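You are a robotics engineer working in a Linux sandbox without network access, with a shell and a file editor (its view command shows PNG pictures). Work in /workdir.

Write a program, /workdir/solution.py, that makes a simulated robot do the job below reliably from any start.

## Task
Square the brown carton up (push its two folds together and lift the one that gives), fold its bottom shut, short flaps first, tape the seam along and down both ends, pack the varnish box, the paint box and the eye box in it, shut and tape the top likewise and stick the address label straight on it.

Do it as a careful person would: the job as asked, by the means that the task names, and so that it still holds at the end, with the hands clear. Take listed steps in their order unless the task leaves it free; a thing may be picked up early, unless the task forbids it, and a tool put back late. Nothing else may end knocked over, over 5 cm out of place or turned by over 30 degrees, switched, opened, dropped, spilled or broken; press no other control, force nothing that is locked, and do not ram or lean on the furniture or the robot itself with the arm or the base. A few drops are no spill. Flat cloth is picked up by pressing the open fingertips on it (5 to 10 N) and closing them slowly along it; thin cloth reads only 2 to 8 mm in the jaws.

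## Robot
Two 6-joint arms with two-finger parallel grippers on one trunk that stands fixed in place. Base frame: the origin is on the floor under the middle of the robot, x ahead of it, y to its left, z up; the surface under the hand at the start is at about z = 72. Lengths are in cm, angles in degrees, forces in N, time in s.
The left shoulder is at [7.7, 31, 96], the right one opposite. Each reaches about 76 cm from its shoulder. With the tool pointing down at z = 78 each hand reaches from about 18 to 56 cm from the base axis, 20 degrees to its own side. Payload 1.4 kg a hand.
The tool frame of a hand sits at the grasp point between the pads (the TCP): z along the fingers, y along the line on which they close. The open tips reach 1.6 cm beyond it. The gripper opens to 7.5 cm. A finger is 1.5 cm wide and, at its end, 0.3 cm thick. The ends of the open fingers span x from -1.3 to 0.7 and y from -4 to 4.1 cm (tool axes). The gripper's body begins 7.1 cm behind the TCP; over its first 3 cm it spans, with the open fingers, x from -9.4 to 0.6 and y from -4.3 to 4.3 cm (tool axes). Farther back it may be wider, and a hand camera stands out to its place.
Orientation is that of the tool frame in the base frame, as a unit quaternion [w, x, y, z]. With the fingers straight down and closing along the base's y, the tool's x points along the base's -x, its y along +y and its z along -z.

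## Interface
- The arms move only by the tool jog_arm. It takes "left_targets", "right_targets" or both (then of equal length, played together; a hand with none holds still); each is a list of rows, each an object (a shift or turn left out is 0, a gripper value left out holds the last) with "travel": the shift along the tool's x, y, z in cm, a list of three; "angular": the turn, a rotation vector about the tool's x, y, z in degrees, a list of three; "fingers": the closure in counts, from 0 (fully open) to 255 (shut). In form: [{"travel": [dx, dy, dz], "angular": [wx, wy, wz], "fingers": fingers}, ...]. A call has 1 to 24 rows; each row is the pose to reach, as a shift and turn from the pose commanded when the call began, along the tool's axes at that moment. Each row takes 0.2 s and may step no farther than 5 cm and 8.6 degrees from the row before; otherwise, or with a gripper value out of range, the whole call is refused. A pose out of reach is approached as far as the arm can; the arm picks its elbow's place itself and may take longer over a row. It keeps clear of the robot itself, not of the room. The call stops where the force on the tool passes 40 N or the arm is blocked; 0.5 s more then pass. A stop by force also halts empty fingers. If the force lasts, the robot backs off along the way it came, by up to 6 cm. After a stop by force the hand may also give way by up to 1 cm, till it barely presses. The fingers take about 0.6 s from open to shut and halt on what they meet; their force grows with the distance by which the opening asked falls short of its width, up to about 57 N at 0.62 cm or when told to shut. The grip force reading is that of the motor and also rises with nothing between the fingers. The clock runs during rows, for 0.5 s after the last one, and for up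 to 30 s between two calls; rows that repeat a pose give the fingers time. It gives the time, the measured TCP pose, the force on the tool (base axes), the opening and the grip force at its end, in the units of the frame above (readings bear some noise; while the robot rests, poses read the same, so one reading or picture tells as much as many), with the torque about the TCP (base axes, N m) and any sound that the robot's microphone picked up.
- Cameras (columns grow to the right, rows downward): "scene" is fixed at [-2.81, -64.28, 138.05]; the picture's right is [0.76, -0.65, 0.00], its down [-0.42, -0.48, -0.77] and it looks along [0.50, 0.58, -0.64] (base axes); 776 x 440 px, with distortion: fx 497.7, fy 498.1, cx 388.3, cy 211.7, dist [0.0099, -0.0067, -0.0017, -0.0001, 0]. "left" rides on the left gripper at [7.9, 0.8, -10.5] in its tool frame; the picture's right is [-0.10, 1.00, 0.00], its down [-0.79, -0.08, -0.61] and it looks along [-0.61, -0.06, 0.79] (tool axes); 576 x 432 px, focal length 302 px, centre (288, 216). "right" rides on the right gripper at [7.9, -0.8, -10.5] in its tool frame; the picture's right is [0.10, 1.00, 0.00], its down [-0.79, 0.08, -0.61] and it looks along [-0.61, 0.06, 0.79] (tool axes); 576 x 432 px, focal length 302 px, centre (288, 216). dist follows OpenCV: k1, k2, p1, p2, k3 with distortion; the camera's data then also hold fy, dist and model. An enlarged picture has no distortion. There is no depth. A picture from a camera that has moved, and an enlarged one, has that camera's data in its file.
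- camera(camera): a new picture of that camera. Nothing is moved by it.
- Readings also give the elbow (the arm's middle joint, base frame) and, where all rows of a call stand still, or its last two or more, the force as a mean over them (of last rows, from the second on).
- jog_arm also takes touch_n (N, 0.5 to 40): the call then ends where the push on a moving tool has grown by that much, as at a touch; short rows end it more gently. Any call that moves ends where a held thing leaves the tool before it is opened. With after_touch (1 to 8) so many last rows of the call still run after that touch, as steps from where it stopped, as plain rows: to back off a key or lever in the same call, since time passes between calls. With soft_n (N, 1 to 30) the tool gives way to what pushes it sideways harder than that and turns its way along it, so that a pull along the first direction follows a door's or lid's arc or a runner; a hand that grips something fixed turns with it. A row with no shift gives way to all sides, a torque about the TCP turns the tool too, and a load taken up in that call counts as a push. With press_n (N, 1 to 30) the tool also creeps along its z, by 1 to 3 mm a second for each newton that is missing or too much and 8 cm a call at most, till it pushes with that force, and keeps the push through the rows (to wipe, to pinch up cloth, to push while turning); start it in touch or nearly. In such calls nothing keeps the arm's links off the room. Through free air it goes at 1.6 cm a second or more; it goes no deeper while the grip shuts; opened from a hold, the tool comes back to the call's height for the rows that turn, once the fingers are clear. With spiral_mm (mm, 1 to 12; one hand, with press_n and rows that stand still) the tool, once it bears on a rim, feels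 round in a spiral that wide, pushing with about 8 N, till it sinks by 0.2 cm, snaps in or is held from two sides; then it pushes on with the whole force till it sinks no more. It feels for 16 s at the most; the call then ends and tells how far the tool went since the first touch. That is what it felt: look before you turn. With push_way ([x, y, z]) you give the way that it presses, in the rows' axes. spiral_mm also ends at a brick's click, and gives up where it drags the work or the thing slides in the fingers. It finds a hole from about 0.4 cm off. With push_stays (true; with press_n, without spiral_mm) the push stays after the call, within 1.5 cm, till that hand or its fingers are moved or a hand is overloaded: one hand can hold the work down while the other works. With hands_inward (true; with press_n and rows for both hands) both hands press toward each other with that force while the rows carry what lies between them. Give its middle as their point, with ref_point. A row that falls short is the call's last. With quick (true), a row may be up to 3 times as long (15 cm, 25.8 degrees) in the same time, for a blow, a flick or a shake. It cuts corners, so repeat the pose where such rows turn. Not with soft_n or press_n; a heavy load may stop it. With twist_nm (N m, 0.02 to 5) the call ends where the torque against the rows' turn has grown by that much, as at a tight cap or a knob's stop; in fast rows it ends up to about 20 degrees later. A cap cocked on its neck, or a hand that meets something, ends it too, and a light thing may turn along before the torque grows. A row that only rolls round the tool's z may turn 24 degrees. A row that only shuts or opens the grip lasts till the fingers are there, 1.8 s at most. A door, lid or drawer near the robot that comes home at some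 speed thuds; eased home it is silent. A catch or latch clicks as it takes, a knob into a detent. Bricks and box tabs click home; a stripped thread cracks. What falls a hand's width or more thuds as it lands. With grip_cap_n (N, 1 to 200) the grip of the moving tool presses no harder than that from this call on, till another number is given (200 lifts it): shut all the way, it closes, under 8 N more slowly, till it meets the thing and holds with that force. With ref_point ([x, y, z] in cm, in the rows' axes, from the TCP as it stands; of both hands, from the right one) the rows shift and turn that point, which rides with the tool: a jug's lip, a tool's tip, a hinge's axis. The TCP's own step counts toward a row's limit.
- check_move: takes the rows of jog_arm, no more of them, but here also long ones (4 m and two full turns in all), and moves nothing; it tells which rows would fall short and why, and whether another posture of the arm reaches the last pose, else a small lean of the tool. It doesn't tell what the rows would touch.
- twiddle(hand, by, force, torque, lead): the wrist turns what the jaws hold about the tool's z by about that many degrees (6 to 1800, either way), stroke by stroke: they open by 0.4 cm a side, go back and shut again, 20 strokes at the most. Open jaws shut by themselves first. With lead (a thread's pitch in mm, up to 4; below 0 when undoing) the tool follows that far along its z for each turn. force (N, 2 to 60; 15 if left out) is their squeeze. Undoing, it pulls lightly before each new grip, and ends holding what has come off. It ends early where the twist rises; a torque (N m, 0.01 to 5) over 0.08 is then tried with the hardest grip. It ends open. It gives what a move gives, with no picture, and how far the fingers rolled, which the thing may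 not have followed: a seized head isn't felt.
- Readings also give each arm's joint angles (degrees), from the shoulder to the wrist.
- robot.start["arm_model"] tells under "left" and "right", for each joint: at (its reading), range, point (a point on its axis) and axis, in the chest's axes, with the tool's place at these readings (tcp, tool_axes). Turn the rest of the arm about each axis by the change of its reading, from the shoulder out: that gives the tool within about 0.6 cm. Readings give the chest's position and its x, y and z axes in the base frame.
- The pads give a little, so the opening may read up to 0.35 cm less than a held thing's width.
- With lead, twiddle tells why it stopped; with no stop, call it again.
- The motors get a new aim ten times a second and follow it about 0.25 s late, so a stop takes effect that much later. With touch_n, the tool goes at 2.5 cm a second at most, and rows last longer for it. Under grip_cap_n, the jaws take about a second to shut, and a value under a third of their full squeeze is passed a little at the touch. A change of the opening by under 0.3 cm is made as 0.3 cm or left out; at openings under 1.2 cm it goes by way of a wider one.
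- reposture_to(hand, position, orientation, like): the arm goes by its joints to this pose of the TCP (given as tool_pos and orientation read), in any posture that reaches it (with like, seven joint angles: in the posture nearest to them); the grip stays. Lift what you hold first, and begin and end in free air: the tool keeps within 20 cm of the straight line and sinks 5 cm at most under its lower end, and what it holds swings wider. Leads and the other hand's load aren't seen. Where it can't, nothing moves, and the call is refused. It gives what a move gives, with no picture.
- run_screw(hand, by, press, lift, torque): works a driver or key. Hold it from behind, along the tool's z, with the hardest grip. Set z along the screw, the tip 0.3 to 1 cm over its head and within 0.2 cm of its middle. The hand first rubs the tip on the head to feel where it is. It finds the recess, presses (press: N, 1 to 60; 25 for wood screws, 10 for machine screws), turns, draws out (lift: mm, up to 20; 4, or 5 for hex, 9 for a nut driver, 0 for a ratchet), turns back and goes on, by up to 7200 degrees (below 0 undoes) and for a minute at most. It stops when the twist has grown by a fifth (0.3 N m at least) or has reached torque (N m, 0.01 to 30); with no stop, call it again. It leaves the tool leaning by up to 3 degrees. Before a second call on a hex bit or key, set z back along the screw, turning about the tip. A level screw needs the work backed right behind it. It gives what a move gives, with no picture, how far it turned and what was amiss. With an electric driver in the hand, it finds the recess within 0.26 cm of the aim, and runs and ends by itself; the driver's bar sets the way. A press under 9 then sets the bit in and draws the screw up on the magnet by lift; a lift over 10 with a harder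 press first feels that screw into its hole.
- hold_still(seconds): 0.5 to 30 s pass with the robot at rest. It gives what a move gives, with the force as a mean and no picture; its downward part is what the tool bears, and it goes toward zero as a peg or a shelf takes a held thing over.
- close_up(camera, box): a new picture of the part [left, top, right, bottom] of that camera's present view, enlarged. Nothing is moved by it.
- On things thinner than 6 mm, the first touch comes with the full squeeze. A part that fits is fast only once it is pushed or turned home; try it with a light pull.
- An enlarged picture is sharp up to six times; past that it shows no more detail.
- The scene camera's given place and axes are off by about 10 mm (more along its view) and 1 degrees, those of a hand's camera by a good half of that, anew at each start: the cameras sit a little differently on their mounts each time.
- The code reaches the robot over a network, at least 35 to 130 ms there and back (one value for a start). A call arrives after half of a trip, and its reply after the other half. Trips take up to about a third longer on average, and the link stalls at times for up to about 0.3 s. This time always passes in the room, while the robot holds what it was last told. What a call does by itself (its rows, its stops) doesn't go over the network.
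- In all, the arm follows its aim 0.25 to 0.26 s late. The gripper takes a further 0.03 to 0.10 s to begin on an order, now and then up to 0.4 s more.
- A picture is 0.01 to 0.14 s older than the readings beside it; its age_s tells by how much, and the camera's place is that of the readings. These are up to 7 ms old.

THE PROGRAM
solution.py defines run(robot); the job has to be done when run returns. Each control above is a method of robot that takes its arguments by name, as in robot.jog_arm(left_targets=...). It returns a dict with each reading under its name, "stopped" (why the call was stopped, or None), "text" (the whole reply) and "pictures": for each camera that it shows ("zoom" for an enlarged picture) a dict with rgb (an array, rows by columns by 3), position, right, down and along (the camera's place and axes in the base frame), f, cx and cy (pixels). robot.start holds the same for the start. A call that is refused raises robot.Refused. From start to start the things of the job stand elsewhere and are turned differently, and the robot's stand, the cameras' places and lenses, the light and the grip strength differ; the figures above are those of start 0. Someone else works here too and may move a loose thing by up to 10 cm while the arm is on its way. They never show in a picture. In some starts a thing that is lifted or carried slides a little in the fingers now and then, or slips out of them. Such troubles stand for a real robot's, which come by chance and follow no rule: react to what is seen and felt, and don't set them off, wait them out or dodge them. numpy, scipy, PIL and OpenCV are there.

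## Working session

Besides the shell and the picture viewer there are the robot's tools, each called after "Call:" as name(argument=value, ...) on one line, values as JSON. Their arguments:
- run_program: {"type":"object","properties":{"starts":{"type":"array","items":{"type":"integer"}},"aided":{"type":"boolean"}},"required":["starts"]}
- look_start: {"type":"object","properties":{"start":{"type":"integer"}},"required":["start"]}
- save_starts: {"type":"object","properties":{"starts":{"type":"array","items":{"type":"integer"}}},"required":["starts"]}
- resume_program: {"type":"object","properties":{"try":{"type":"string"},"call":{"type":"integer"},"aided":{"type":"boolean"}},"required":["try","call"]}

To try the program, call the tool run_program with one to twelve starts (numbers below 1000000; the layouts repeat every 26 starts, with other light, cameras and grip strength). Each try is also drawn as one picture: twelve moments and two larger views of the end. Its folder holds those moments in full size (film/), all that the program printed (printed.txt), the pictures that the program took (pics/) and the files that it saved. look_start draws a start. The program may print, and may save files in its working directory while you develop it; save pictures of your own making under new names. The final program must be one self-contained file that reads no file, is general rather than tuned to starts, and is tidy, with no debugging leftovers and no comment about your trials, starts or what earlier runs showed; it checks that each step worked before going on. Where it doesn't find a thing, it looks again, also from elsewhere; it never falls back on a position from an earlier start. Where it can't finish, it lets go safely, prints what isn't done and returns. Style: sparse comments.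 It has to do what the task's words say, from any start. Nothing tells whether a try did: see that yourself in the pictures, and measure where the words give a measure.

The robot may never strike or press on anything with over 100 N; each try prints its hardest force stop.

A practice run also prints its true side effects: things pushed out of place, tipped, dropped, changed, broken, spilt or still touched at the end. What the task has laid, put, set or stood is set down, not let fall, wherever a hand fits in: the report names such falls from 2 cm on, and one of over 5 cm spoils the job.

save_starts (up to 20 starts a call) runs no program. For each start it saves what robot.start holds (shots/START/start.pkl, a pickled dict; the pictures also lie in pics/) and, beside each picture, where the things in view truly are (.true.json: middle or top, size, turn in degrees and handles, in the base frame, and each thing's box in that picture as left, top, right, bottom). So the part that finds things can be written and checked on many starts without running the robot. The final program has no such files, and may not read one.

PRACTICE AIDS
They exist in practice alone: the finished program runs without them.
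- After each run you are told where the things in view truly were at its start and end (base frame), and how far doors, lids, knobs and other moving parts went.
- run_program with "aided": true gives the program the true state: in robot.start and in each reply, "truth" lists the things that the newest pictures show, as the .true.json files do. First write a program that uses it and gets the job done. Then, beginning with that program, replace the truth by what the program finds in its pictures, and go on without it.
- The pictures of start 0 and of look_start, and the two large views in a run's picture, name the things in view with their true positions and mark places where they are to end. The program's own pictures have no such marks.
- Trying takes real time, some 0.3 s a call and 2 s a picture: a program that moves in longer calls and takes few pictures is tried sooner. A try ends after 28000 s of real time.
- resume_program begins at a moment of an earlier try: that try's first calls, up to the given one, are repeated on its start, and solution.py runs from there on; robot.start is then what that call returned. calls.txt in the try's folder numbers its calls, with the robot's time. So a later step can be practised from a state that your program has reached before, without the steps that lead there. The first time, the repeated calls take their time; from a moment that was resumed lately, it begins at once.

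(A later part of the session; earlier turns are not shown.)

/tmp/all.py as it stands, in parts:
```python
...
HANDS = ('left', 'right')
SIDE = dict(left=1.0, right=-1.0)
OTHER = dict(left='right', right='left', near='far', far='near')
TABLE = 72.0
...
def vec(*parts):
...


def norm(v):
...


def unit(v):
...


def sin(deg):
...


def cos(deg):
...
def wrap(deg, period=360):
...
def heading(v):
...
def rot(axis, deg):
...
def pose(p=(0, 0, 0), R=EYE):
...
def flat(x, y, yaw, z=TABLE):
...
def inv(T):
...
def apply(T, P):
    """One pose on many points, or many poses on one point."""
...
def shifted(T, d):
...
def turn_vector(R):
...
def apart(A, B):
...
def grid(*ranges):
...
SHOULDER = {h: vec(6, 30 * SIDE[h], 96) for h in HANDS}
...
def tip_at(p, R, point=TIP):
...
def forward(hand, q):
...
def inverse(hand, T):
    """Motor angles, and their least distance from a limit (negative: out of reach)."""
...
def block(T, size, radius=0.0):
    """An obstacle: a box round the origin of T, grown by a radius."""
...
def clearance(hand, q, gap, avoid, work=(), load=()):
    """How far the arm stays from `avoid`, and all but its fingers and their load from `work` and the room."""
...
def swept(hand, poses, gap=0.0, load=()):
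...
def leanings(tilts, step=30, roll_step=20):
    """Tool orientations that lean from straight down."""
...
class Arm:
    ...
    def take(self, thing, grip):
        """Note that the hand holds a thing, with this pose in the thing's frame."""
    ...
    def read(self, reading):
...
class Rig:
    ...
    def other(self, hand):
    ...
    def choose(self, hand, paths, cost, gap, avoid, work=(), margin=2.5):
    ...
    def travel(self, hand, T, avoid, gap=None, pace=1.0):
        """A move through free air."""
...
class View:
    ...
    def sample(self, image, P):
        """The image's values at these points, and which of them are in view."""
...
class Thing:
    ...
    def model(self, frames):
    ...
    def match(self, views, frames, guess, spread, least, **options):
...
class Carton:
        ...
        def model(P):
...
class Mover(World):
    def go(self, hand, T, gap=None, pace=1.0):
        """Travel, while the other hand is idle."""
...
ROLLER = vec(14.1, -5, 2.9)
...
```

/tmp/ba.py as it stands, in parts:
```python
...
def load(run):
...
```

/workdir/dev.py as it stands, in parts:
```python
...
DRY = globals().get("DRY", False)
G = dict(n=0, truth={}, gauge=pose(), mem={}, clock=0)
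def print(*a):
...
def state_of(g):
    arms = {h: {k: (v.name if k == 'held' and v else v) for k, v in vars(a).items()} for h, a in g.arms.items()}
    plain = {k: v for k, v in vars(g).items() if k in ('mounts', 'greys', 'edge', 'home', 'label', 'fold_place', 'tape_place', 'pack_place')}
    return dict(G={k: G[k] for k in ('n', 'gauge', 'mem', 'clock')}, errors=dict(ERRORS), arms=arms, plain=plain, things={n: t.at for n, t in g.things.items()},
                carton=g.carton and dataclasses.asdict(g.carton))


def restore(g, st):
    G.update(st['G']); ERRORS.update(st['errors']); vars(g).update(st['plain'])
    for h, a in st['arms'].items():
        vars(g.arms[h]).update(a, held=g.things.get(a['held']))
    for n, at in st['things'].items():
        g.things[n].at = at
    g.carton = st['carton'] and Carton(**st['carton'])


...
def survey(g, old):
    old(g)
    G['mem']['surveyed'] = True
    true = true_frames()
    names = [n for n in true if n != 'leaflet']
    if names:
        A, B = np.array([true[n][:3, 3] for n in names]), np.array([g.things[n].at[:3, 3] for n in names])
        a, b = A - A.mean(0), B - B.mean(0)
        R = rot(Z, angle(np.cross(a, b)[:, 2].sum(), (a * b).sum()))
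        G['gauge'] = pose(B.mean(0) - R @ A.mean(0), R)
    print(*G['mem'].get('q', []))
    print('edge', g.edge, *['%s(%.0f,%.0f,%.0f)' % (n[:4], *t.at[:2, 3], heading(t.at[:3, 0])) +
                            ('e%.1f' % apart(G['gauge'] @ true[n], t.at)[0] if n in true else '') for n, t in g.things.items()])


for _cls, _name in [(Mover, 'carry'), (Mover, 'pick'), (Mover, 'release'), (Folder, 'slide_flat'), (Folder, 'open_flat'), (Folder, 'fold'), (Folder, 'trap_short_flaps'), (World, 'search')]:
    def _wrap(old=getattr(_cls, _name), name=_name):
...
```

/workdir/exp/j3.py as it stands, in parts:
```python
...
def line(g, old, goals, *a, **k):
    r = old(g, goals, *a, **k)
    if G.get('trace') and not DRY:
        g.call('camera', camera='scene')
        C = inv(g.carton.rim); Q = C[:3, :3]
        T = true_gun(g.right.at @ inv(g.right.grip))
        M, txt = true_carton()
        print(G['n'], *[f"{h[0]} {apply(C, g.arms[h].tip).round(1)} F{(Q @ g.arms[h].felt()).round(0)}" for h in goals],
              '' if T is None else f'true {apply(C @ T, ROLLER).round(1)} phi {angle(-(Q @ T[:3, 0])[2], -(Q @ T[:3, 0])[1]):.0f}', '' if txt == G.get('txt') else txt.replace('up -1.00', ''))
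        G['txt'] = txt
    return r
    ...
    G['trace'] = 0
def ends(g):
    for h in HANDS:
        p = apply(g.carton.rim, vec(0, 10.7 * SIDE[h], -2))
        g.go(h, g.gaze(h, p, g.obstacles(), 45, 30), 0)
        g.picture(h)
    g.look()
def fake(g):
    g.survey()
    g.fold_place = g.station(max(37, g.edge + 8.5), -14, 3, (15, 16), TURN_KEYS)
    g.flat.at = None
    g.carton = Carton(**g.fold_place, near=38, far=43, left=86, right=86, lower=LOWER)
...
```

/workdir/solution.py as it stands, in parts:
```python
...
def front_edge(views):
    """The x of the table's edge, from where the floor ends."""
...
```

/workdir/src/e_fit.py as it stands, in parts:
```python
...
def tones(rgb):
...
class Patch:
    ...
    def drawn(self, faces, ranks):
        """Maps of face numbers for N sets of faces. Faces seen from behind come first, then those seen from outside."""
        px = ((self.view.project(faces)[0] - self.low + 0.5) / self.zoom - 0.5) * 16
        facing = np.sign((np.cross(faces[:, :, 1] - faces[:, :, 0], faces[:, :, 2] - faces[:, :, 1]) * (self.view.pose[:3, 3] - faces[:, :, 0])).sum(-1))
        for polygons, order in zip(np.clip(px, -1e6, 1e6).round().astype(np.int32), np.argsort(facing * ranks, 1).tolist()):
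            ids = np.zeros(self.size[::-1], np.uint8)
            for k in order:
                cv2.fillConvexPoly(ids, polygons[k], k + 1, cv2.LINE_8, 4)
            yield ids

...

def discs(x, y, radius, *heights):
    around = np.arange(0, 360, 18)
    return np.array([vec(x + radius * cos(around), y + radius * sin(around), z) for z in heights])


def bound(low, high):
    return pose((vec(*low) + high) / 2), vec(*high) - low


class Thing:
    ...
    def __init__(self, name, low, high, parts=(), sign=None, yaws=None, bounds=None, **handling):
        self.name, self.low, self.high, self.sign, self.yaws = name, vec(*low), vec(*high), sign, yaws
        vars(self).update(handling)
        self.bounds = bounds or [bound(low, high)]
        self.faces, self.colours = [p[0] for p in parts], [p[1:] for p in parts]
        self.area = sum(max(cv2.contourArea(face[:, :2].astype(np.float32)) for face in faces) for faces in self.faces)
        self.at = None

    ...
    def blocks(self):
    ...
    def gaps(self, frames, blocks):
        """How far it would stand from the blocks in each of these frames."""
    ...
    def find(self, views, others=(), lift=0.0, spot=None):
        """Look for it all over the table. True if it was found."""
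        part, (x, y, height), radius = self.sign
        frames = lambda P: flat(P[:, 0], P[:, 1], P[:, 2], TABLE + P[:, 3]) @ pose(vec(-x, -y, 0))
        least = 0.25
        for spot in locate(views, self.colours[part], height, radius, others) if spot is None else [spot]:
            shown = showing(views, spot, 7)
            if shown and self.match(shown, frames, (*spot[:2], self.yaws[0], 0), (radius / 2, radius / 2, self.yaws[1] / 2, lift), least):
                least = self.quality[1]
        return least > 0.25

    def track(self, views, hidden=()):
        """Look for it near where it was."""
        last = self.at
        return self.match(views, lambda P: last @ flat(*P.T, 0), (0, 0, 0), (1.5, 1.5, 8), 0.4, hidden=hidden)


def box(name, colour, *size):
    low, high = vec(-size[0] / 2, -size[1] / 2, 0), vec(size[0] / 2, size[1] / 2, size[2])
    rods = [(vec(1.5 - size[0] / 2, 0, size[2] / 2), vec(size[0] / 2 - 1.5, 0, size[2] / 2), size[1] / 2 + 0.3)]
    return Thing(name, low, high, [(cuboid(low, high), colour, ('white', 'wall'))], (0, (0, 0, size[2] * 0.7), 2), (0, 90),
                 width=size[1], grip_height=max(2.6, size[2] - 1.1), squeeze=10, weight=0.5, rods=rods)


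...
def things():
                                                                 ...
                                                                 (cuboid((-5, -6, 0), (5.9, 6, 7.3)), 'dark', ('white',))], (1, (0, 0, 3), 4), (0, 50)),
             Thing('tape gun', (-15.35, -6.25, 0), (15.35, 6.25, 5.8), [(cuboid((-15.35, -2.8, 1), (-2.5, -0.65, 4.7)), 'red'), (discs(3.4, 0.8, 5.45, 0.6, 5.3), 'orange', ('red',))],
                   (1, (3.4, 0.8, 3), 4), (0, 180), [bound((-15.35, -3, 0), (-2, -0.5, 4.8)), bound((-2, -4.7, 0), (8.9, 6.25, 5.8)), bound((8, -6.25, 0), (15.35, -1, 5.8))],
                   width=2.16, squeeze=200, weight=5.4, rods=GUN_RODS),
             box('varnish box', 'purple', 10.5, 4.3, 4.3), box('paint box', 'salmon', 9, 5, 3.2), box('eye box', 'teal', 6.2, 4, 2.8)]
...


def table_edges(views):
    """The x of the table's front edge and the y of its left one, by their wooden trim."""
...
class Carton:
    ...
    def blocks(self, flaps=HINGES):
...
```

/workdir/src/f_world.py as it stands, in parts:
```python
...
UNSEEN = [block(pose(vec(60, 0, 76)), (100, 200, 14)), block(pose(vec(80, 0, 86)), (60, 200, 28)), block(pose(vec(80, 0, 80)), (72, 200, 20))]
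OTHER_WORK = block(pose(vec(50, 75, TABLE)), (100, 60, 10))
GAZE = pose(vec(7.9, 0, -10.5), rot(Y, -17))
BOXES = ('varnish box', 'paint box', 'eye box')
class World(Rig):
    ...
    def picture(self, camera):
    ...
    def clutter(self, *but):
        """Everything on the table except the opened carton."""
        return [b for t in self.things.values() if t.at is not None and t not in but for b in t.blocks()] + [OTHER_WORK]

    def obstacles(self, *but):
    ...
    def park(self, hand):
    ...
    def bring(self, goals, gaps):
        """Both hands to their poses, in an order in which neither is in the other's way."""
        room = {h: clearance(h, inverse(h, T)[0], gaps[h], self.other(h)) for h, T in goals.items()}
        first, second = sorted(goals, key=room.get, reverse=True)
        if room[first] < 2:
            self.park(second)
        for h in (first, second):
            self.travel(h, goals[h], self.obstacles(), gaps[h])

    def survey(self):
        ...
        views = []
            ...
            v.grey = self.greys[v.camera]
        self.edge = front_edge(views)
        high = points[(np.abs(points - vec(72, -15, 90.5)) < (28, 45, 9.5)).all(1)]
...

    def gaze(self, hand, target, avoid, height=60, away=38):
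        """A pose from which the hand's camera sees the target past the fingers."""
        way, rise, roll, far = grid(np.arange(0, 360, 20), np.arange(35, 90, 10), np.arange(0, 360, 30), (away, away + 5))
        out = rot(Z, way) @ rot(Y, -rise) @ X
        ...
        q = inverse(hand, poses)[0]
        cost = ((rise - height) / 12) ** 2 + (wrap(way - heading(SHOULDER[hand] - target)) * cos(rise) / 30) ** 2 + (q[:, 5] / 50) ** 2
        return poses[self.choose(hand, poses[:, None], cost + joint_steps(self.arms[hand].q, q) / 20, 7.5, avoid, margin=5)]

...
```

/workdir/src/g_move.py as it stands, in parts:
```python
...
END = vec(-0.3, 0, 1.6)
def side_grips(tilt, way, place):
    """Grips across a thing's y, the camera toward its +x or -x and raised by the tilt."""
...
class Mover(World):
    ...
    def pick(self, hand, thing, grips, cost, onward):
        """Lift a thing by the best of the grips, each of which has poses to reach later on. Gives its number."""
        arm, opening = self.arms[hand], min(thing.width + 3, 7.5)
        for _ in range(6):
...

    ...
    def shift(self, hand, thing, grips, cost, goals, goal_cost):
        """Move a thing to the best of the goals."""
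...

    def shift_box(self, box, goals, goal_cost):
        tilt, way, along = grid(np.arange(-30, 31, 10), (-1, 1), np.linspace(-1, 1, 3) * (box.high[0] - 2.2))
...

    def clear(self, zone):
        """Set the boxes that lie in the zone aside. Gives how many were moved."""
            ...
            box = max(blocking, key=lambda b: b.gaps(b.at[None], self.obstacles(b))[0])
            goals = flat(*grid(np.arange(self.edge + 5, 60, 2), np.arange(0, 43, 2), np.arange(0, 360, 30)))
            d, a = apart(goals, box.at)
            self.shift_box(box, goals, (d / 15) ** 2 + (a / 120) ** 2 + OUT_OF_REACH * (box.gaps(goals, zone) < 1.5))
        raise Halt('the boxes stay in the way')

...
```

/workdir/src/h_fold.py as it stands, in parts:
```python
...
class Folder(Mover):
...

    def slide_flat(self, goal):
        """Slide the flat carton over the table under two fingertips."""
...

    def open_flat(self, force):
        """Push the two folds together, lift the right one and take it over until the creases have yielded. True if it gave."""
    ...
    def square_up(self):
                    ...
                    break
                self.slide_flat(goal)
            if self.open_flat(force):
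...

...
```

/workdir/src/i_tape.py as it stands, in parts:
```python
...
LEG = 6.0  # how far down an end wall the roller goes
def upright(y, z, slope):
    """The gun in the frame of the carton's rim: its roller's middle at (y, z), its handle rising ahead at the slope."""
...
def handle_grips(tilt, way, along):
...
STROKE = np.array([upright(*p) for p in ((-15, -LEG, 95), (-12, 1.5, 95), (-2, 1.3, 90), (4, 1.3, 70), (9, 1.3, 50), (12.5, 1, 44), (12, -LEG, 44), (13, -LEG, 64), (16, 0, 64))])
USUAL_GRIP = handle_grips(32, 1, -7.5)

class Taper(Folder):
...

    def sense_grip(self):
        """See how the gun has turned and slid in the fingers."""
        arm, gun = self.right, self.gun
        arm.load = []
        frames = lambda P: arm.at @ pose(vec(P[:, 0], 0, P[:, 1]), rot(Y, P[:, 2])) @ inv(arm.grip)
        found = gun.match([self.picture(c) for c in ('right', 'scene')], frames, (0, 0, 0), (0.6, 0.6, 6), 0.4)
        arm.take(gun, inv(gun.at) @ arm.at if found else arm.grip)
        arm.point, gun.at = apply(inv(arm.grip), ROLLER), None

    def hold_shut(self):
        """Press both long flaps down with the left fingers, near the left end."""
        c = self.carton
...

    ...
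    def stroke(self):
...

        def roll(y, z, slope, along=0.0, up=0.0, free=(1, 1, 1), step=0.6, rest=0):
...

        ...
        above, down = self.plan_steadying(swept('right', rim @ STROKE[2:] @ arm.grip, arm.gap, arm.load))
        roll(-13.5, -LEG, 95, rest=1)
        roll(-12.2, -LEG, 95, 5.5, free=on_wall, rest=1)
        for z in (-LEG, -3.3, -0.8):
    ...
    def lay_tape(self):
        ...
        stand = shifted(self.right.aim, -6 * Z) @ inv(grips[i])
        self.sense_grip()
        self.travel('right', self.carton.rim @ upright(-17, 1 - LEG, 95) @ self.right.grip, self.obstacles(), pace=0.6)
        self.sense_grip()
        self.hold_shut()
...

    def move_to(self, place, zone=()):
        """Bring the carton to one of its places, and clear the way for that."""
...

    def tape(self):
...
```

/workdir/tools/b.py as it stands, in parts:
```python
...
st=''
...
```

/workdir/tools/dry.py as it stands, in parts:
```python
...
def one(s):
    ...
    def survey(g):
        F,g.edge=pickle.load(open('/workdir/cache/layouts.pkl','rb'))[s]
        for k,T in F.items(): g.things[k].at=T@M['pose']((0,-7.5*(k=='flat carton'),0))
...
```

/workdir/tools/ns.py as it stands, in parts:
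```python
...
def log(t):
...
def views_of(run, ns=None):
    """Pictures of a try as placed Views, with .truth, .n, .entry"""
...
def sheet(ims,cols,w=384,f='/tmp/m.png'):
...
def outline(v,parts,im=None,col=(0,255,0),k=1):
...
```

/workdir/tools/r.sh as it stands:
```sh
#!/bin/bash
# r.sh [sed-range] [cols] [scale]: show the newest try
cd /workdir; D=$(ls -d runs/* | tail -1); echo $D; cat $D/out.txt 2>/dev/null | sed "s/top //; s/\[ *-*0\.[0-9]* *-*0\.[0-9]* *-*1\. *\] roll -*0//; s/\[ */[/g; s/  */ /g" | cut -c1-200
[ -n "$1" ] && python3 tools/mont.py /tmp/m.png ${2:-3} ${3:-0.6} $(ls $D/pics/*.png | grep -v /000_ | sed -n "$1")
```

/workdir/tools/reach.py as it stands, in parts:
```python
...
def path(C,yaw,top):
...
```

```bash
cd /workdir && python3 - <<'E'
p='src/e_fit.py';s=open(p).read()
s=s.replace("(1.5, 1.5, 8), 0.4, hidden=hidden)","(1.5, 1.5, 8), 0.25, hidden=hidden)")
s=s.replace("        least = 0.25\n","        least = 0.2\n").replace("return least > 0.25","return least > 0.2")
s=s.replace("width=size[1], grip_height","width=size[1], opening=size[1] + 2.4, grip_height").replace("width=2.16, squeeze","width=2.16, opening=5.5, squeeze")
open(p,'w').write(s)
p='src/f_world.py';s=open(p).read()
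s=s.replace("OTHER_WORK = block(pose(vec(50, 75, TABLE)), (100, 60, 10))\n","")
s=s.replace('''        """Everything on the table except the opened carton."""
        return [b for t in self.things.values() if t.at is not None and t not in but for b in t.blocks()] + [OTHER_WORK]''',
'''        """Everything on the table except the opened carton, and what lies on the next table."""
        return [b for t in self.things.values() if t.at is not None and t not in but for b in t.blocks()] + [block(flat(50, self.side + 44, 0), (100, 60, 10))]''')
s=s.replace("self.edge = front_edge(views)","self.edge, self.side = table_edges(views)")
s=s.replace('''        """Both hands to their poses, in an order in which neither is in the other's way."""
        room = {h: clearance(h, inverse(h, T)[0], gaps[h], self.other(h)) for h, T in goals.items()}
        first, second = sorted(goals, key=room.get, reverse=True)
        if room[first] < 2:
            self.park(second)
        for h in (first, second):''','''        """The hands to their poses, in an order in which neither is in the other's way."""
        room = {h: clearance(h, inverse(h, T)[0], gaps[h], self.other(h)) for h, T in goals.items()}
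        order = sorted(goals, key=room.get, reverse=True)
        if room[order[0]] < 2:
            self.park(OTHER[order[0]])
        for h in order:''')
open(p,'w').write(s)
p='src/h_fold.py';s=open(p).read()
a=s.index('    def slide_flat');b=s.index('    def open_flat')
s=s[:a]+s[b:]
s=s.replace("self.slide_flat(goal)","self.slide(self.flat, goal, {h: vec((0, -4), 11 * SIDE[h], 1) for h in HANDS[::-1]})")
open(p,'w').write(s)
p='src/g_move.py';s=open(p).read()
s=s.replace("arm, opening = self.arms[hand], min(thing.width + 3, 7.5)","arm, opening = self.arms[hand], thing.opening")
a=s.index('    def shift_box');b=s.index('    def clear(')
s=s[:a]+'''    def slide(self, thing, goal, spots):
        """Slide a thing over the table under the fingertips. Each hand presses on one of its spots, the earlier the better."""
        frames, Rs, paths, avoid = np.array([thing.at, goal]), leanings(np.arange(0, 41, 10)), {}, self.obstacles(thing)
        for h, points in spots.items():
            i, j = grid(np.arange(len(Rs)), np.arange(len(points)))
            down = frames @ tip_at(points[j], Rs[i], END)[:, None]
            options = np.concatenate([shifted(down[:, :1], 5 * Z), down, shifted(down[:, 1:], 5 * Z)], 1)
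            paths[h] = options[self.choose(h, options, norm(Rs[i, :, 2] - unit(vec(0.3, -0.3 * SIDE[h], -1))) * 5 + np.abs(Rs[i, 1, 0]) + j, 0, avoid)]
            self.arms[h].point, avoid = END, avoid + swept(h, paths[h][1:3])
        at = lambda k: {h: path[k] for h, path in paths.items()}
        self.bring(at(0), dict.fromkeys(paths, 0))
        self.line(at(1), dict.fromkeys(paths, -4 * Z), step=1.5, rest=1)
        pull = {h: -4 * Z + 2 * unit(apply(p[2], END) - apply(p[1], END) - 0.1 * Z) for h, p in paths.items()}
        for _ in range(3):
            self.line(at(2), pull, step=1, rest=1)
            pull = {h: pull[h] + 2 * (apply(paths[h][2], END) - self.arms[h].tip) * (1, 1, 0) for h in paths}
        self.line(at(2), dict.fromkeys(paths, -2 * Z))
        self.line(at(3), step=1.5)
        thing.at = goal

    def box_places(self):
        goals = flat(*grid(np.arange(self.edge + 5, 60, 2), np.arange(-4, self.side + 7, 2), np.arange(0, 360, 30)))
        return goals, np.maximum(goals[:, 1, 3] + 4 - self.side, 0) / 4

    def shift_box(self, box, goals, goal_cost):
        """Move a box with the left hand. One that lies too close to something is drawn out first."""
        tilt, way, along = grid(np.arange(-40, 31, 10), (-1, 1), np.linspace(-1, 1, 3) * (box.high[0] - 2))
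        grips = side_grips(tilt, way, vec(along, 0, box.grip_height))
        for _ in range(2):
            q, room = inverse('left', shifted((box.at @ grips)[:, None], vec(0, 0, (0, 3, 7))))
            if (clearance('left', q, box.opening, self.obstacles(box)).min(1) - 9 * (room.min(1) < 3)).max() > 1.2:
                break
            moves = vec(*grid(np.arange(-8, 9), np.arange(-8, 9), [0]))
            ends, halfway = (box.gaps(shifted(box.at, t * moves), self.obstacles(box)) for t in (1, 0.4))
            cost = norm(moves) / 2 - np.minimum(ends, 5) - np.minimum(halfway, 2) + np.maximum(self.edge + 5 - box.at[0, 3] - moves[:, 0], 0)
            self.slide(box, shifted(box.at, moves[cost.argmin()]), dict(left=vec(0, (0, -1, 1), box.high[2])))
        self.shift('left', box, grips, (tilt / 25) ** 2 + (along / 1.5) ** 2, goals, goal_cost)

'''+s[b:]
s=s.replace('''            goals = flat(*grid(np.arange(self.edge + 5, 60, 2), np.arange(0, 43, 2), np.arange(0, 360, 30)))
            d, a = apart(goals, box.at)
            self.shift_box(box, goals, (d / 15) ** 2''','''            goals, cost = self.box_places()
            d, a = apart(goals, box.at)
            self.shift_box(box, goals, cost + (d / 15) ** 2''')
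open(p,'w').write(s)
p='dev.py';s=open(p).read()
s=s.replace("(Folder, 'slide_flat')","(Mover, 'slide')").replace("'edge', 'home'","'edge', 'side', 'home'").replace("print('edge', g.edge,","print('edge', g.edge, g.side,")
s=s.replace("    G.update(st['G']);","    g.side = 35\n    G.update(st['G']);")
open(p,'w').write(s)
p='tools/dry.py';s=open(p).read()
s=s.replace("F,g.edge=pickle","F,g.edge,g.side=pickle")
open(p,'w').write(s)
import pickle,json,glob,numpy as np
L=pickle.load(open('cache/layouts.pkl','rb'))
known={4:(20,35),9:(25,40),13:(25,40),14:(20,45),25:(20,30),2:(35,30),0:(25,30),5:(25,25)}
for s in range(26):
    F,e=L[s][:2]
    T=json.load(open(glob.glob(f'shots/{s}/pics/*scene.true.json')[0]))['things']
    g=[t['centre'] for t in T if t['name']=='gift tray']
    L[s]=(F,*(known.get(s) or ((g[0][0]-.3,g[0][1]-25) if g else (e-3,max(30,max(A[1,3] for A in F.values())+8)))))
pickle.dump(L,open('cache/layouts.pkl','wb'))
E
cat > tools/lay.py <<'E'
"""Update cache/layouts.pkl from the surveys of all tries."""
import sys;sys.path.insert(0,'/workdir/tools')
from ns import *
L=pickle.load(open('cache/layouts.pkl','rb'));done=set()
for d in sorted(glob.glob('runs/*')):
    if int(d[5:8])<56 or not os.path.exists(d+'/log.pkl') or '== survey' not in open(d+'/out.txt').read(): continue
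    e=next((e for e in log(d[5:]) if 'edge' in e['plain'] and e['stage']),None);s=int(d.split('start')[1])%26
    if not e: continue
    F={k:A@pose((0,7.5*(k=='flat carton'),0)) for k,A in e['things'].items()}
    L[s]=(F,e['plain']['edge'],e['plain']['side']) if 'side' in e['plain'] else (F,*L[s][1:]);done.add(s)
pickle.dump(L,open('cache/layouts.pkl','wb'));print(sorted(done))
E
python3 tools/lay.py; python3 tools/b.py exp/j3.py 061_start39 end tape
```

```text
[0, 2, 4, 5, 9, 13, 14, 25]
061_start39 call 226
```

Call:
resume_program(try="061_start39", call=226, aided=true)

```text
start 39: the program ran to its end; ended at 607 s after 132 calls; force stops 0; side effects: none; picture: runs/063_start39/film.png
truly, at the start (base frame, cm): varnish box middle [31.8, 23.4, 74.1], turned -7.0 degrees; brown carton inside top [31.9, -6.5, 79.8], turned -80.0 degrees; paint box middle [39.4, 12.9, 73.6], turned 85.0 degrees; eye box middle [43.6, 26.8, 73.4], turned -158.0 degrees; address label middle [57.8, 16.0, 79.5], turned -79.0 degrees; brown carton left bottom flap middle [27.4, -4.2, 72.8], turned to 0.0 degrees (shut 90.0, open 0.0); brown carton left wall middle [35.8, -2.8, 72.8], turned to 2.0 degrees (shut 90.0, open 0.0); brown carton front bottom flap middle [27.5, -7.2, 72.2], turned to 0.0 degrees (shut 90.0, open 0.0); brown carton left top flap middle [44.2, -1.3, 72.8], turned to 0.0 degrees (shut 90.0, open 0.0); brown carton back bottom flap middle [30.0, -22.0, 73.1], turned to 0.0 degrees (shut 90.0, open 0.0); brown carton back wall middle [38.8, -20.5, 73.1], turned to 178.0 degrees (shut 90.0, open 0.0); brown carton front top flap middle [45.1, -4.2, 72.2], turned to 0.0 degrees (shut 90.0, open 0.0); brown carton right bottom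 flap middle [30.9, -24.9, 72.4], turned to -0.0 degrees (shut 90.0, open 0.0); brown carton right wall middle [39.3, -23.5, 72.4], turned to 2.0 degrees (shut 90.0, open 0.0); brown carton back top flap middle [47.6, -19.0, 73.1], turned to 0.0 degrees (shut 90.0, open 0.0); brown carton right top flap middle [47.7, -22.1, 72.4], turned to -0.0 degrees (shut 90.0, open 0.0)
truly, at the end (base frame, cm): brown carton middle [32.9, -23.9, 84.6], turned -48.0 degrees; varnish box middle [31.8, 23.4, 74.1], turned -7.0 degrees; brown carton inside top [38.7, -18.8, 89.1], turned -48.0 degrees; paint box middle [34.6, 35.0, 73.6], turned 89.0 degrees; eye box middle [43.6, 26.8, 73.4], turned -158.0 degrees; address label middle [57.8, 16.0, 79.5], turned -79.0 degrees; brown carton left bottom flap middle [34.1, -13.7, 89.3], turned to 90.0 degrees (shut 90.0, open 0.0); brown carton front bottom flap middle [35.8, -21.4, 89.7], turned to 90.3 degrees (shut 90.0, open 0.0); brown carton back bottom flap middle [41.6, -16.2, 89.7], turned to 90.3 degrees (shut 90.0, open 0.0); brown carton left wall middle [31.6, -10.8, 84.6], turned to 89.9 degrees (shut 90.0, open 0.0); brown carton right bottom flap middle [43.2, -24.0, 89.3], turned to 90.0 degrees (shut 90.0, open 0.0); brown carton back wall middle [44.4, -13.7, 84.6], turned to 90.1 degrees (shut 90.0, open 0.0); brown carton right wall middle [45.8, -26.8, 84.6], turned to 89.9 degrees (shut 90.0, open 0.0); brown carton left top flap middle [31.6, -10.9, 76.2], turned to 1.2 degrees (shut 90.0, open 0.0); brown carton front top flap middle [33.0, -23.9, 75.8], turned to 0.6 degrees (shut 90.0, open 0.0); brown carton right top flap middle [45.8, -26.8, 76.2], turned to -0.0 degrees (shut 90.0, open 0.0)
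truly, parts that move: brown carton left bottom flap turns from 90 (shut) to 0 (open) degrees: 0 at the start, 0 to 90 on the way, 90 at the end; brown carton left wall turns from 90 (shut) to 0 (open) degrees: 2 at the start, 2 to 90 on the way, 89.9 at the end; brown carton front bottom flap turns from 90 (shut) to 0 (open) degrees: 0 at the start, 0 to 90.3 on the way, 90.3 at the end; brown carton left top flap turns from 90 (shut) to 0 (open) degrees: 0 at the start, 0 to 1.2 on the way, 1.2 at the end; brown carton back bottom flap turns from 90 (shut) to 0 (open) degrees: 0 at the start, 0 to 90.3 on the way, 90.3 at the end; brown carton back wall turns from 90 (shut) to 0 (open) degrees: 178 at the start, 90.1 to 178 on the way, 90.1 at the end; brown carton front top flap turns from 90 (shut) to 0 (open) degrees: 0 at the start, -0.8 to 1.6 on the way, 0.6 at the end; brown carton right bottom flap turns from 90 (shut) to 0 (open) degrees: -0 at the start, -0 to 90 on the way, 90 at the end
```

```bash
cd /workdir && tools/r.sh
```

```text
runs/063_start39
== tape call 226 t 409.5
226 > carry (39.0 -18.0) yaw 40.0 skew -0.1 n42 f44 l85 r100
241 SEEN (39.1 -18.0) yaw 40.8 skew -0.9 n42 f43 l84 r86 like 0.88 1s | TRUE (39.1 -18.1 z84.6) yaw 40.5 skew -0.3 up -1.00 Bb=43 Bf=39 Bl=86 Br=86
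241 > pick right tape gun
244 seen tape gun True [174.72 0.69] err 0.2 -0.2 yaw -0.1
249 > release right [54.2 -54. ]
254 > pick right tape gun
258 seen tape gun True [125.16 0.59] err 0.0 -0.0 yaw 0.3
264 seen tape gun True [51.98 0.66] err 0.4 -0.3 yaw -0.3
 grip change [0.09 0. -0.83] [0. 0.59 0. ] roller err (gun axes) [0.36 -0.4 -0.69]
268 seen tape gun True [127.09 0.7 ] err 0.9 -2.8 yaw 65.1
 grip change [-0.35 0. 0.62] [-0. -5.31 -0. ] roller err (gun axes) [0.19 0.01 1.15]
271 l [-0.3 6.9 4.2] F[-0. -1. -3.] true [-0.8 -17.9 -4.2] phi 93 (39.0 -18.1 z84.6) yaw 40.5 skew -0.1 Bb=51 Bf=51 Bl=87 Br=87
273 l [-0.3 7. 0.6] F[-0. -3. -14.] true [-0.8 -17.7 -4.1] phi 94 (39.0 -18.1 z84.6) yaw 40.5 skew -0.1 Bb=89 Bf=90 Bl=90 Br=90
275 l [-0.6 6.7 0.7] F[1. -2. -9.] true [-0.8 -17.7 -4.1] phi 94 (39.3 -17.9 z84.6) yaw 40.4 skew 0.0 Bb=90 Bf=90 Bl=90 Br=90
277 l [-0.6 7. 0.3] F[1. -2. -16.] true [-0.7 -17.5 -4.1] phi 94 
279 r [0.4 -14.1 -5.4] F[0. 0. -1.] true [1.5 -14.3 -5. ] phi 94 
281 r [0.3 -11.5 -5.5] F[-0. 5. -2.] true [1.5 -12.2 -5.2] phi 94 
283 r [0.3 -11.5 -5.7] F[-0. 5. -2.] true [1.4 -12.2 -5.4] phi 94 
285 r [-0.3 -11.5 -3.6] F[-0. 5. -1.] true [0.7 -12.2 -3.3] phi 95 
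287 r [-0.2 -11.5 -1. ] F[-0. 5. -1.] true [0.7 -12.2 -0.8] phi 94 
289 r [-0.1 -11.7 -0. ] F[1. 1. -1.] true [1.1 -11.9 0.4] phi 94 
291 r [0.1 -11.1 1.7] F[-0. 0. -1.] true [1.1 -11.5 2. ] phi 95 (39.3 -17.9 z84.6) yaw 40.4 skew -0.1 Bb=90 Bf=90 Bl=90 Br=90
293 r [-0.3 -8.7 1.4] F[-1. 0. -1.] true [0.9 -9.1 1.7] phi 95 
295 r [-0.4 -8.8 1. ] F[1. 1. -9.] true [0.7 -9. 1.5] phi 95 
297 r [0.2 -8. 1.1] F[0. 1. -8.] true [1.4 -8.3 1.5] phi 93 
299 r [0.3 -5.3 1.1] F[-1. 1. -7.] true [1.3 -5.7 1.5] phi 92 
301 r [0.2 -2.2 1.1] F[-1. 1. -7.] true [1.2 -2.5 1.5] phi 93 
303 l [-0.2 8.4 3.7] F[0. -0. -1.] true [1.2 -2.2 1.6] phi 94 (39.1 -17.7 z84.6) yaw 39.7 skew -0.1 Bb=90 Bf=90 Bl=90 Br=90
306 l [5.3 1.7 0.7] F[-1. -2. -16.] true [1.2 -2. 1.5] phi 94 (39.0 -17.9 z84.6) yaw 39.6 skew -0.1 Bb=90 Bf=90 Bl=90 Br=90
308 r [-0.2 1.1 1.1] F[-0. 1. -8.] true [0.8 1. 1.6] phi 85 (38.9 -17.9 z84.6) yaw 39.7 skew -0.1 Bb=90 Bf=90 Bl=90 Br=90
310 r [-0.1 3.5 1.1] F[-0. 1. -8.] true [1. 3.2 1.6] phi 76 
312 r [-0. 5.5 1.1] F[-0. 1. -8.] true [1.1 5.4 1.5] phi 68 (38.9 -17.9 z84.6) yaw 39.8 skew -0.1 Bb=90 Bf=90 Bl=90 Br=90
314 r [0.1 7.1 1.1] F[-1. 1. -7.] true [1.1 6.9 1.5] phi 62 
316 r [0. 8.3 1.1] F[-1. 1. -7.] true [1. 8.1 1.5] phi 59 
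318 r [0. 9.2 1.1] F[-1. 1. -7.] true [1. 8.8 1.5] phi 59 
320 r [-0.1 9.1 1.1] F[-0. 0. -1.] true [1. 9.1 1.5] phi 60 (38.9 -17.9 z84.6) yaw 39.7 skew -0.1 Bb=90 Bf=90 Bl=90 Br=90
322 r [-0.2 10.4 1.8] F[-1. 1. 0.] true [1. 10.4 2.2] phi 43 
324 r [-0. 12.7 1.2] F[-1. 0. -1.] true [1.2 12.8 1.6] phi 43 
326 r [0.1 12.6 -1. ] F[-1. 1. -1.] true [1.2 12.7 -0.6] phi 43 
328 r [-0.1 11.7 -0.5] F[-1. -5. -2.] true [1. 12.2 -0.4] phi 42 (39.0 -17.9 z84.6) yaw 39.8 skew -0.1 Bb=90 Bf=90 Bl=90 Br=90
330 r [-0. 11.7 -3.5] F[-2. -5. -2.] true [1.2 12.2 -3.4] phi 42 
332 r [0. 11.7 -5.9] F[-2. -5. -2.] true [1.1 12.4 -5.8] phi 43 (39.0 -18.0 z84.6) yaw 39.9 skew -0.1 Bb=90 Bf=90 Bl=90 Br=90
334 r [1. 11.8 -4.8] F[-1. -3. -3.] true [2. 12.1 -4.5] phi 63 (39.6 -18.4 z84.6) yaw 42.3 skew -0.1 Bb=90 Bf=90 Bl=90 Br=90
336 r [-0.4 16.2 -5.8] F[0. -0. -1.] true [0.9 16.1 -5.5] phi 63 
338 r [-0.1 17. 2.8] F[-0. 0. -1.] true [0.9 17. 3.1] phi 64 
340 l [5.6 1.2 3.6] F[0. 0. 0.] true [1. 16.8 3.1] phi 63 (39.7 -18.3 z84.6) yaw 42.3 skew -0.1 Bb=90 Bf=90 Bl=90 Br=90
344 > release right [54.4 -53.8]
== ends call 348 t 586.0
358 SEEN (39.7 -18.2) yaw 42.3 skew -0.0 n90 f90 l90 r90 like 0.74 0s | TRUE (39.7 -18.3 z84.6) yaw 42.3 skew -0.1 up -1.00 Bb=90 Bf=90 Bl=90 Br=90
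== end call 358 t 606.1
```

```bash
cd /workdir && python3 tools/mont.py /tmp/m.png 3 0.8 $(ls runs/063_start39/pics/*.png | tail -5) $(ls runs/063_start39/pics/*right.png | sed -n 5p); ls runs/063_start39/pics/*right.png
```

```text
runs/063_start39/pics/279_right.png
runs/063_start39/pics/282_right.png
runs/063_start39/pics/297_right.png
runs/063_start39/pics/303_right.png
runs/063_start39/pics/307_right.png
runs/063_start39/pics/394_right.png
runs/063_start39/pics/398_right.png
```

View /tmp/m.png

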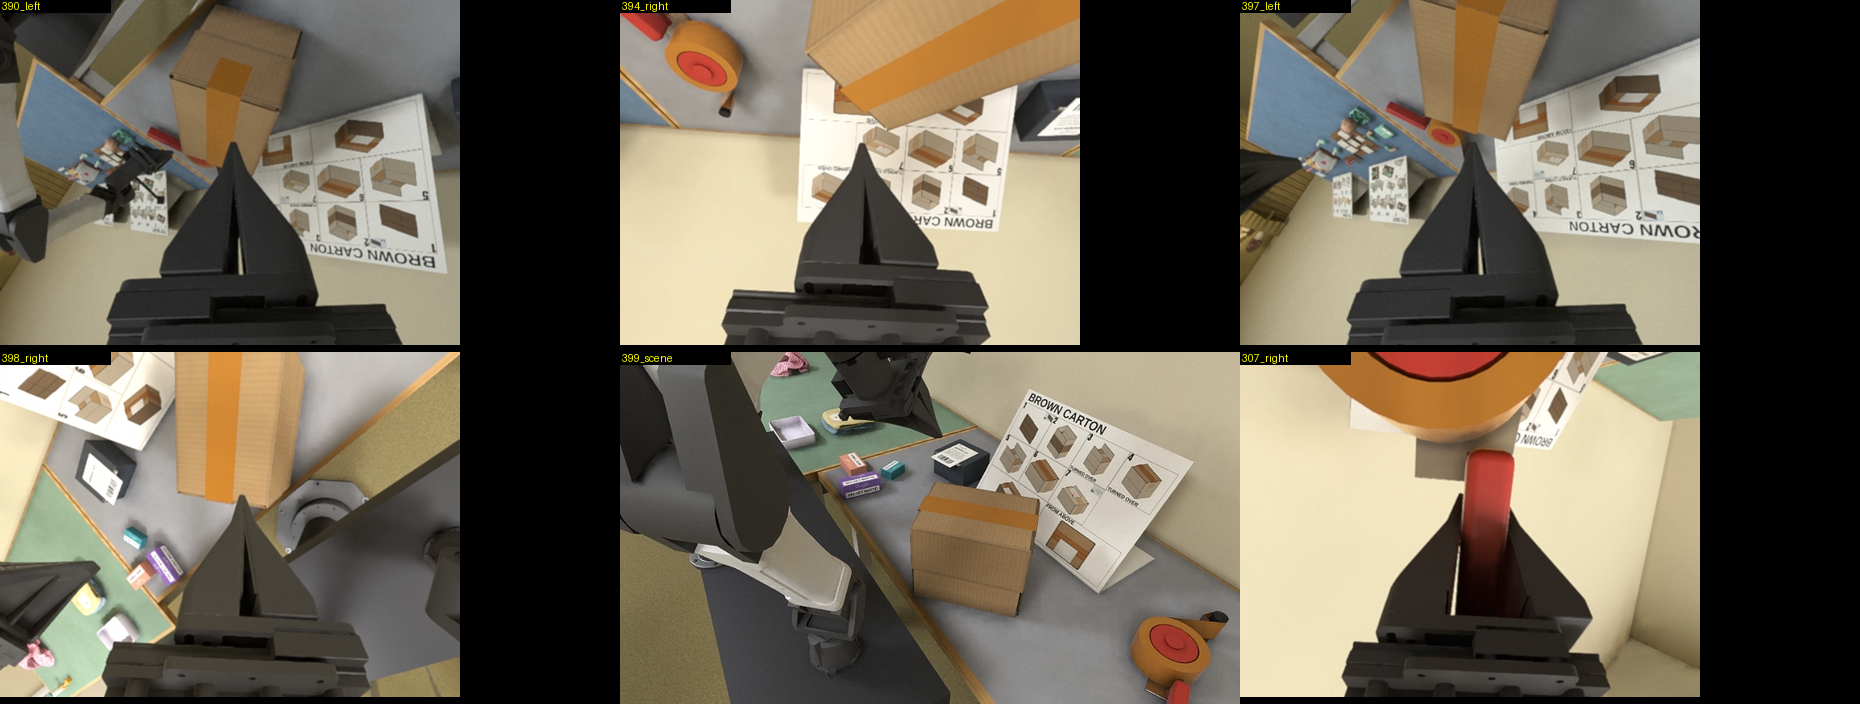

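```bash
cd /workdir && cat >> tools/ns.py <<'E'
def true_gun(v,G0):
    from scipy.optimize import least_squares
    t=next((t for t in v.truth if t['name']=='red tape gun'),None);gauge=v.entry['G']['gauge']
    if t is None: return None
    G0=inv(gauge)@G0;d=np.array(t['handles'][0])-t['centre']
    def miss(w):
        R=Rotation.from_rotvec(w,degrees=True).as_matrix()@G0[:3,:3]
        return [*(R@vec(-9.33,-1.72,0)-d)/0.08,(np.degrees(np.arccos(R[2,2]))-t['tilt'])/0.5,sin(heading(R[:,0])-t['yaw'])*norm(R[:2,0])*100,*(w/4)]
    return gauge@pose(t['centre'],Rotation.from_rotvec(least_squares(miss,np.zeros(3)).x,degrees=True).as_matrix()@G0[:3,:3])@pose(-2.9*Z)
E
cat > /tmp/a.py <<'E'
import sys;sys.path.insert(0,'/workdir/tools')
from ns import *
ims=[]
for ns in ((263,264),(267,268)):
    V=views_of('063',ns);a=V[0].entry['arms']['right'];at=forward('right',a['angles']);gun=things()['tape gun']
    T=next(t for t in (true_gun(v,at@inv(a['grip'])) for v in V) if t is not None)
    D=inv(at)@T@a['grip'];print('true in tool',D[:3,3],turn_vector(D[:3,:3]))
    for v in V: ims.append(outline(v,gun.model(lambda P:T[None])(None)))
    for sp in ((.6,.6,6),(0,0,6)):
        frames=lambda P: at@pose(vec(P[:,0],0,P[:,1]),rot(Y,P[:,2]))@inv(a['grip'])
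        for W in (V,V[:1]):
            gun.match(W,frames,(0,0,0),sp,.3);print(sp,len(W),gun.quality,apply(inv(T)@gun.at,ROLLER)-ROLLER)
sheet(ims,2,700)
E
python3 /tmp/a.py
```

```text
true in tool [-0.22 -0.17  0.15] [ 0.51 -0.19 -0.47]
(0.6, 0.6, 6) 2 (np.float64(51.98117444857012), np.float64(0.6616316231493402)) [ 0.36 -0.4  -0.7 ]
(0.6, 0.6, 6) 1 (np.float64(51.98117444857012), np.float64(0.6616316231493402)) [ 0.36 -0.4  -0.7 ]
(0, 0, 6) 2 (np.float64(53.20760355705797), np.float64(0.6027694930126223)) [-0.   -0.38  1.85]
(0, 0, 6) 1 (np.float64(53.20760355705797), np.float64(0.6027694930126223)) [-0.   -0.38  1.85]
true in tool [ 0.33 -0.03 -1.26] [-0.91  0.22 -0.23]
(0.6, 0.6, 6) 2 (np.float64(127.09017089734317), np.float64(0.7014560687145711)) [0.19 0.02 1.19]
(0.6, 0.6, 6) 1 (np.float64(45.951445401484506), np.float64(0.7346543714735243)) [0.19 0.02 1.19]
(0, 0, 6) 2 (np.float64(122.47800809221809), np.float64(0.6904357911732542)) [0.13 0.02 1.32]
(0, 0, 6) 1 (np.float64(53.39551920462278), np.float64(0.7286165469115475)) [0.23 0.04 0.1 ]
```

View /tmp/m.png

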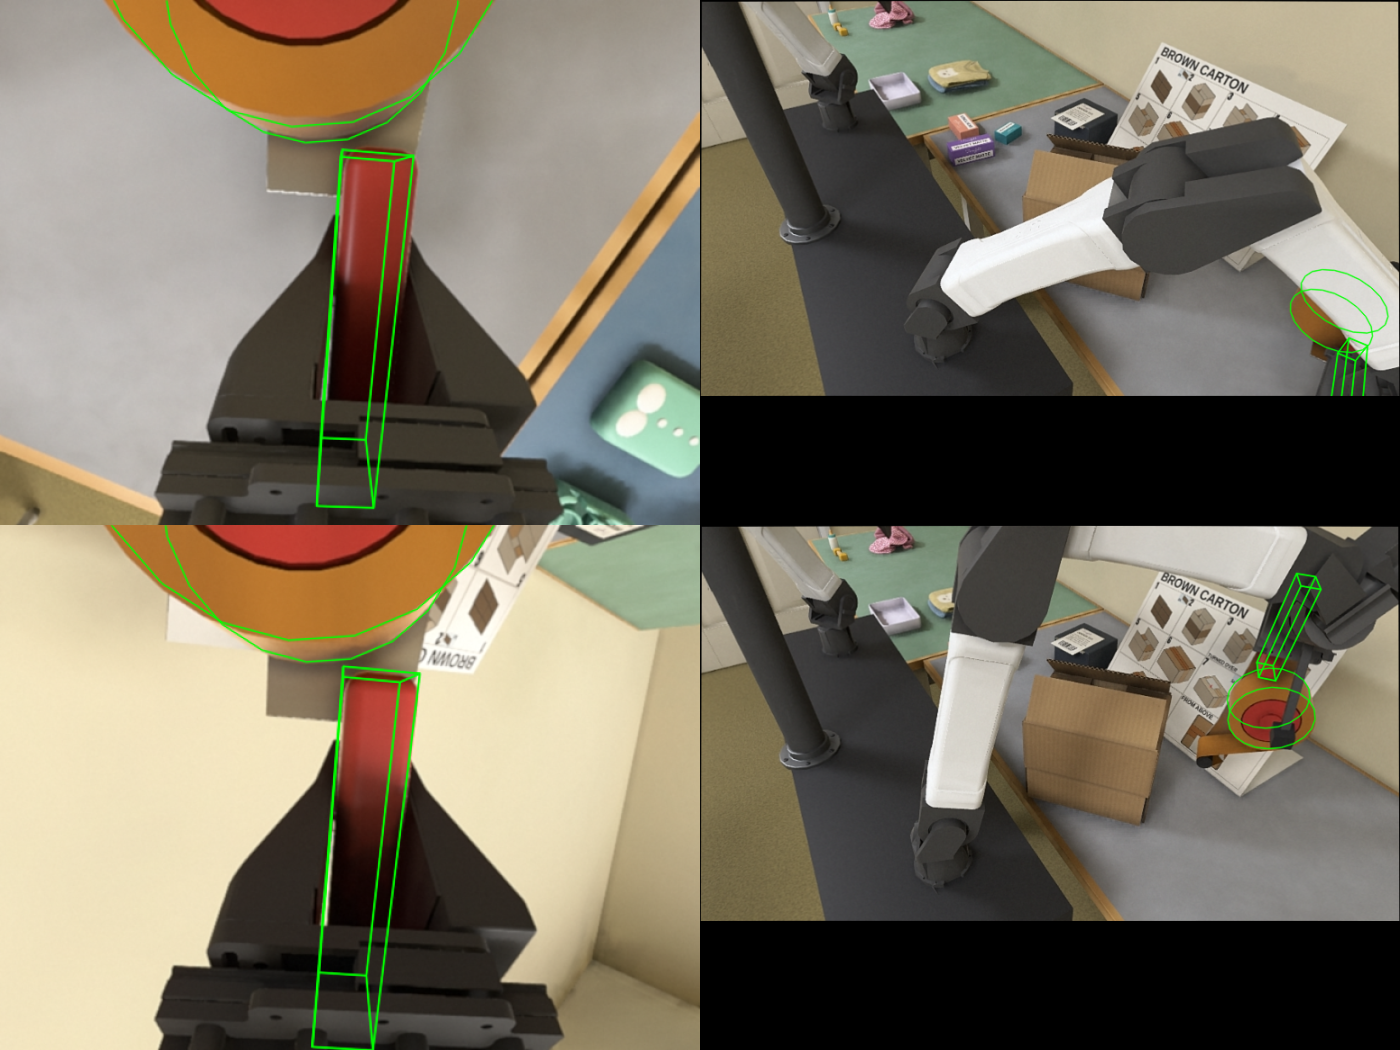

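```bash
cd /workdir && python3 - <<'E'
p='src/e_fit.py';s=open(p).read()
s=s.replace("cv2.fillConvexPoly(ids, polygons[k], k + 1, cv2.LINE_8, 4)","cv2.fillConvexPoly(ids, cv2.convexHull(polygons[k]), k + 1, cv2.LINE_8, 4)")
a=s.index('def discs');b=s.index('def bound')
s=s[:a]+'''def tape_roll():
    """The tape on its way to the roller, the roll, and the roll's face."""
    around, across = np.arange(0, 360, 7.5), np.tile((0.6, 5.3), 24)
    ring = 3.4 + 5.45 * cos(around), 0.8 + 5.45 * sin(around)
    return np.array([vec(np.repeat((2.6, 14.1), 24), np.repeat((-4.6, -6.25), 24), across), vec(*ring, across), vec(*ring, 5.3)])


'''+s[b:]
s=s.replace("(discs(3.4, 0.8, 5.45, 0.6, 5.3), 'orange', ('red',))","(tape_roll(), 'orange', ('red',))")
s=s.replace("cv2.contourArea(face[:, :2].astype(np.float32))","cv2.contourArea(cv2.convexHull(face[:, :2].astype(np.float32)))")
open(p,'w').write(s)
p='src/f_world.py';s=open(p).read()
s=s.replace("def gaze(self, hand, target, avoid, height=60, away=38):","def gaze(self, hand, target, avoid, height=60, away=38, side=None):")
s=s.replace("np.arange(35, 90, 10)","np.arange(15, 90, 10)")
s=s.replace("""        cost = ((rise - height) / 12) ** 2 + (wrap(way - heading(SHOULDER[hand] - target)) * cos(rise) / 30) ** 2 + (q[:, 5] / 50) ** 2
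""","""        off = wrap(way - heading(SHOULDER[hand] - target)) / 30 if side is None else wrap(way - side) / 12
        cost = ((rise - height) / 12) ** 2 + (off * cos(rise)) ** 2 + (q[:, 5] / 50) ** 2
""")
open(p,'w').write(s)
p='src/i_tape.py';s=open(p).read()
a=s.index('    def sense_grip');b=s.index('    def hold_shut')
s=s[:a]+'''    def sense_grip(self):
        """See along the seam how the gun has turned and slid in the fingers."""
        arm, gun = self.right, self.gun
        self.go('left', self.gaze('left', apply(arm.at @ inv(arm.grip), (7, -2, 2.9)), self.obstacles() + self.other('left'), 25, 36, self.carton.yaw + 90), 7.5)
        arm.load = []
        frames = lambda P: arm.at @ pose(vec(P[:, 0], 0, P[:, 1]), rot(Y, P[:, 2])) @ inv(arm.grip)
        found = gun.match([self.picture(c) for c in ('left', 'scene')], frames, (0, 0, 0), (0.6, 0.6, 5), 0.4)
        arm.take(gun, inv(gun.at) @ arm.at if found else arm.grip)
        arm.point, gun.at = apply(inv(arm.grip), ROLLER), None

'''+s[b:]
s=s.replace("""        self.sense_grip()
        self.travel('right', self.carton.rim @ upright(-17, 1 - LEG, 95) @ self.right.grip, self.obstacles(), pace=0.6)
""","""        self.travel('right', self.carton.rim @ upright(-17, 4, 95) @ self.right.grip, self.obstacles(), pace=0.6)
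""")
s=s.replace("""        roll(-13.5, -LEG, 95, rest=1)
""","""        roll(-15, -LEG, 95, step=1.5)
        roll(-13.2, -LEG, 95, rest=1)
""")
s=s.replace("USUAL_GRIP = handle_grips(32, 1, -7.5)","USUAL_GRIP = handle_grips(25, 1, -7)")
s=s.replace('''    def move_to(self''','''    def bare_spots(self):
        """The spots along the seam and down both ends that show no tape."""
        rim = self.carton.rim
        lane = np.concatenate([vec(0, -10.9, np.arange(-4, -0.9)), vec(0, np.arange(-9.5, 10), 0.2), vec(0, 10.9, np.arange(-1, -4.1, -1))])
        normals = np.where(lane[:, 2:] > 0, Z, np.sign(lane) * Y) @ rim[:3, :3].T
        points = apply(rim, lane[:, None, None] + vec(np.array([(-1.6, -1, 1, 1.6), (-4.2, -3.4, 3.4, 4.2)]), 0, 0))
        contrast, seen = np.zeros((2, len(lane)))
        for h in HANDS:
            end = apply(rim, vec(0, 8 * SIDE[h], 0))
            self.park(OTHER[h])
            self.go(h, self.gaze(h, end, self.obstacles(), 45, 28, self.carton.yaw + 90 * SIDE[h]), 7.5)
            view = self.picture(h)
            tone, ok = view.sample(cv2.GaussianBlur(tones(view.rgb), (0, 0), 1), points)
            worth = ok.all((1, 2)) * np.maximum((unit(view.pose[:3, 3] - points[:, 0, 0]) * normals).sum(1) - 0.15, 0) ** 2
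            on, beside = np.median(tone[..., 0] - tone[..., 1], 2).T
            contrast, seen = contrast + worth * (on - beside), seen + worth
            print(h, (on - beside).round(2), worth.round(2))
        return lane[contrast <= 0.12 * seen]

    def move_to(self''')
open(p,'w').write(s)
p='exp/j3.py';s=open(p).read()
a=s.index('def ends');b=s.index('def fake')
s=s[:a]+"def ends(g):\n    if not DRY: print('bare', g.bare_spots().tolist())\n"+s[b:]
s=s.replace("if G.get('trace') and not DRY","if G.get('trace') and not DRY and TRACE")+"TRACE = 0\n"
open(p,'w').write(s)
E
python3 tools/b.py exp/j3.py 061_start28 end tape
```

```text
061_start28 call 251
```

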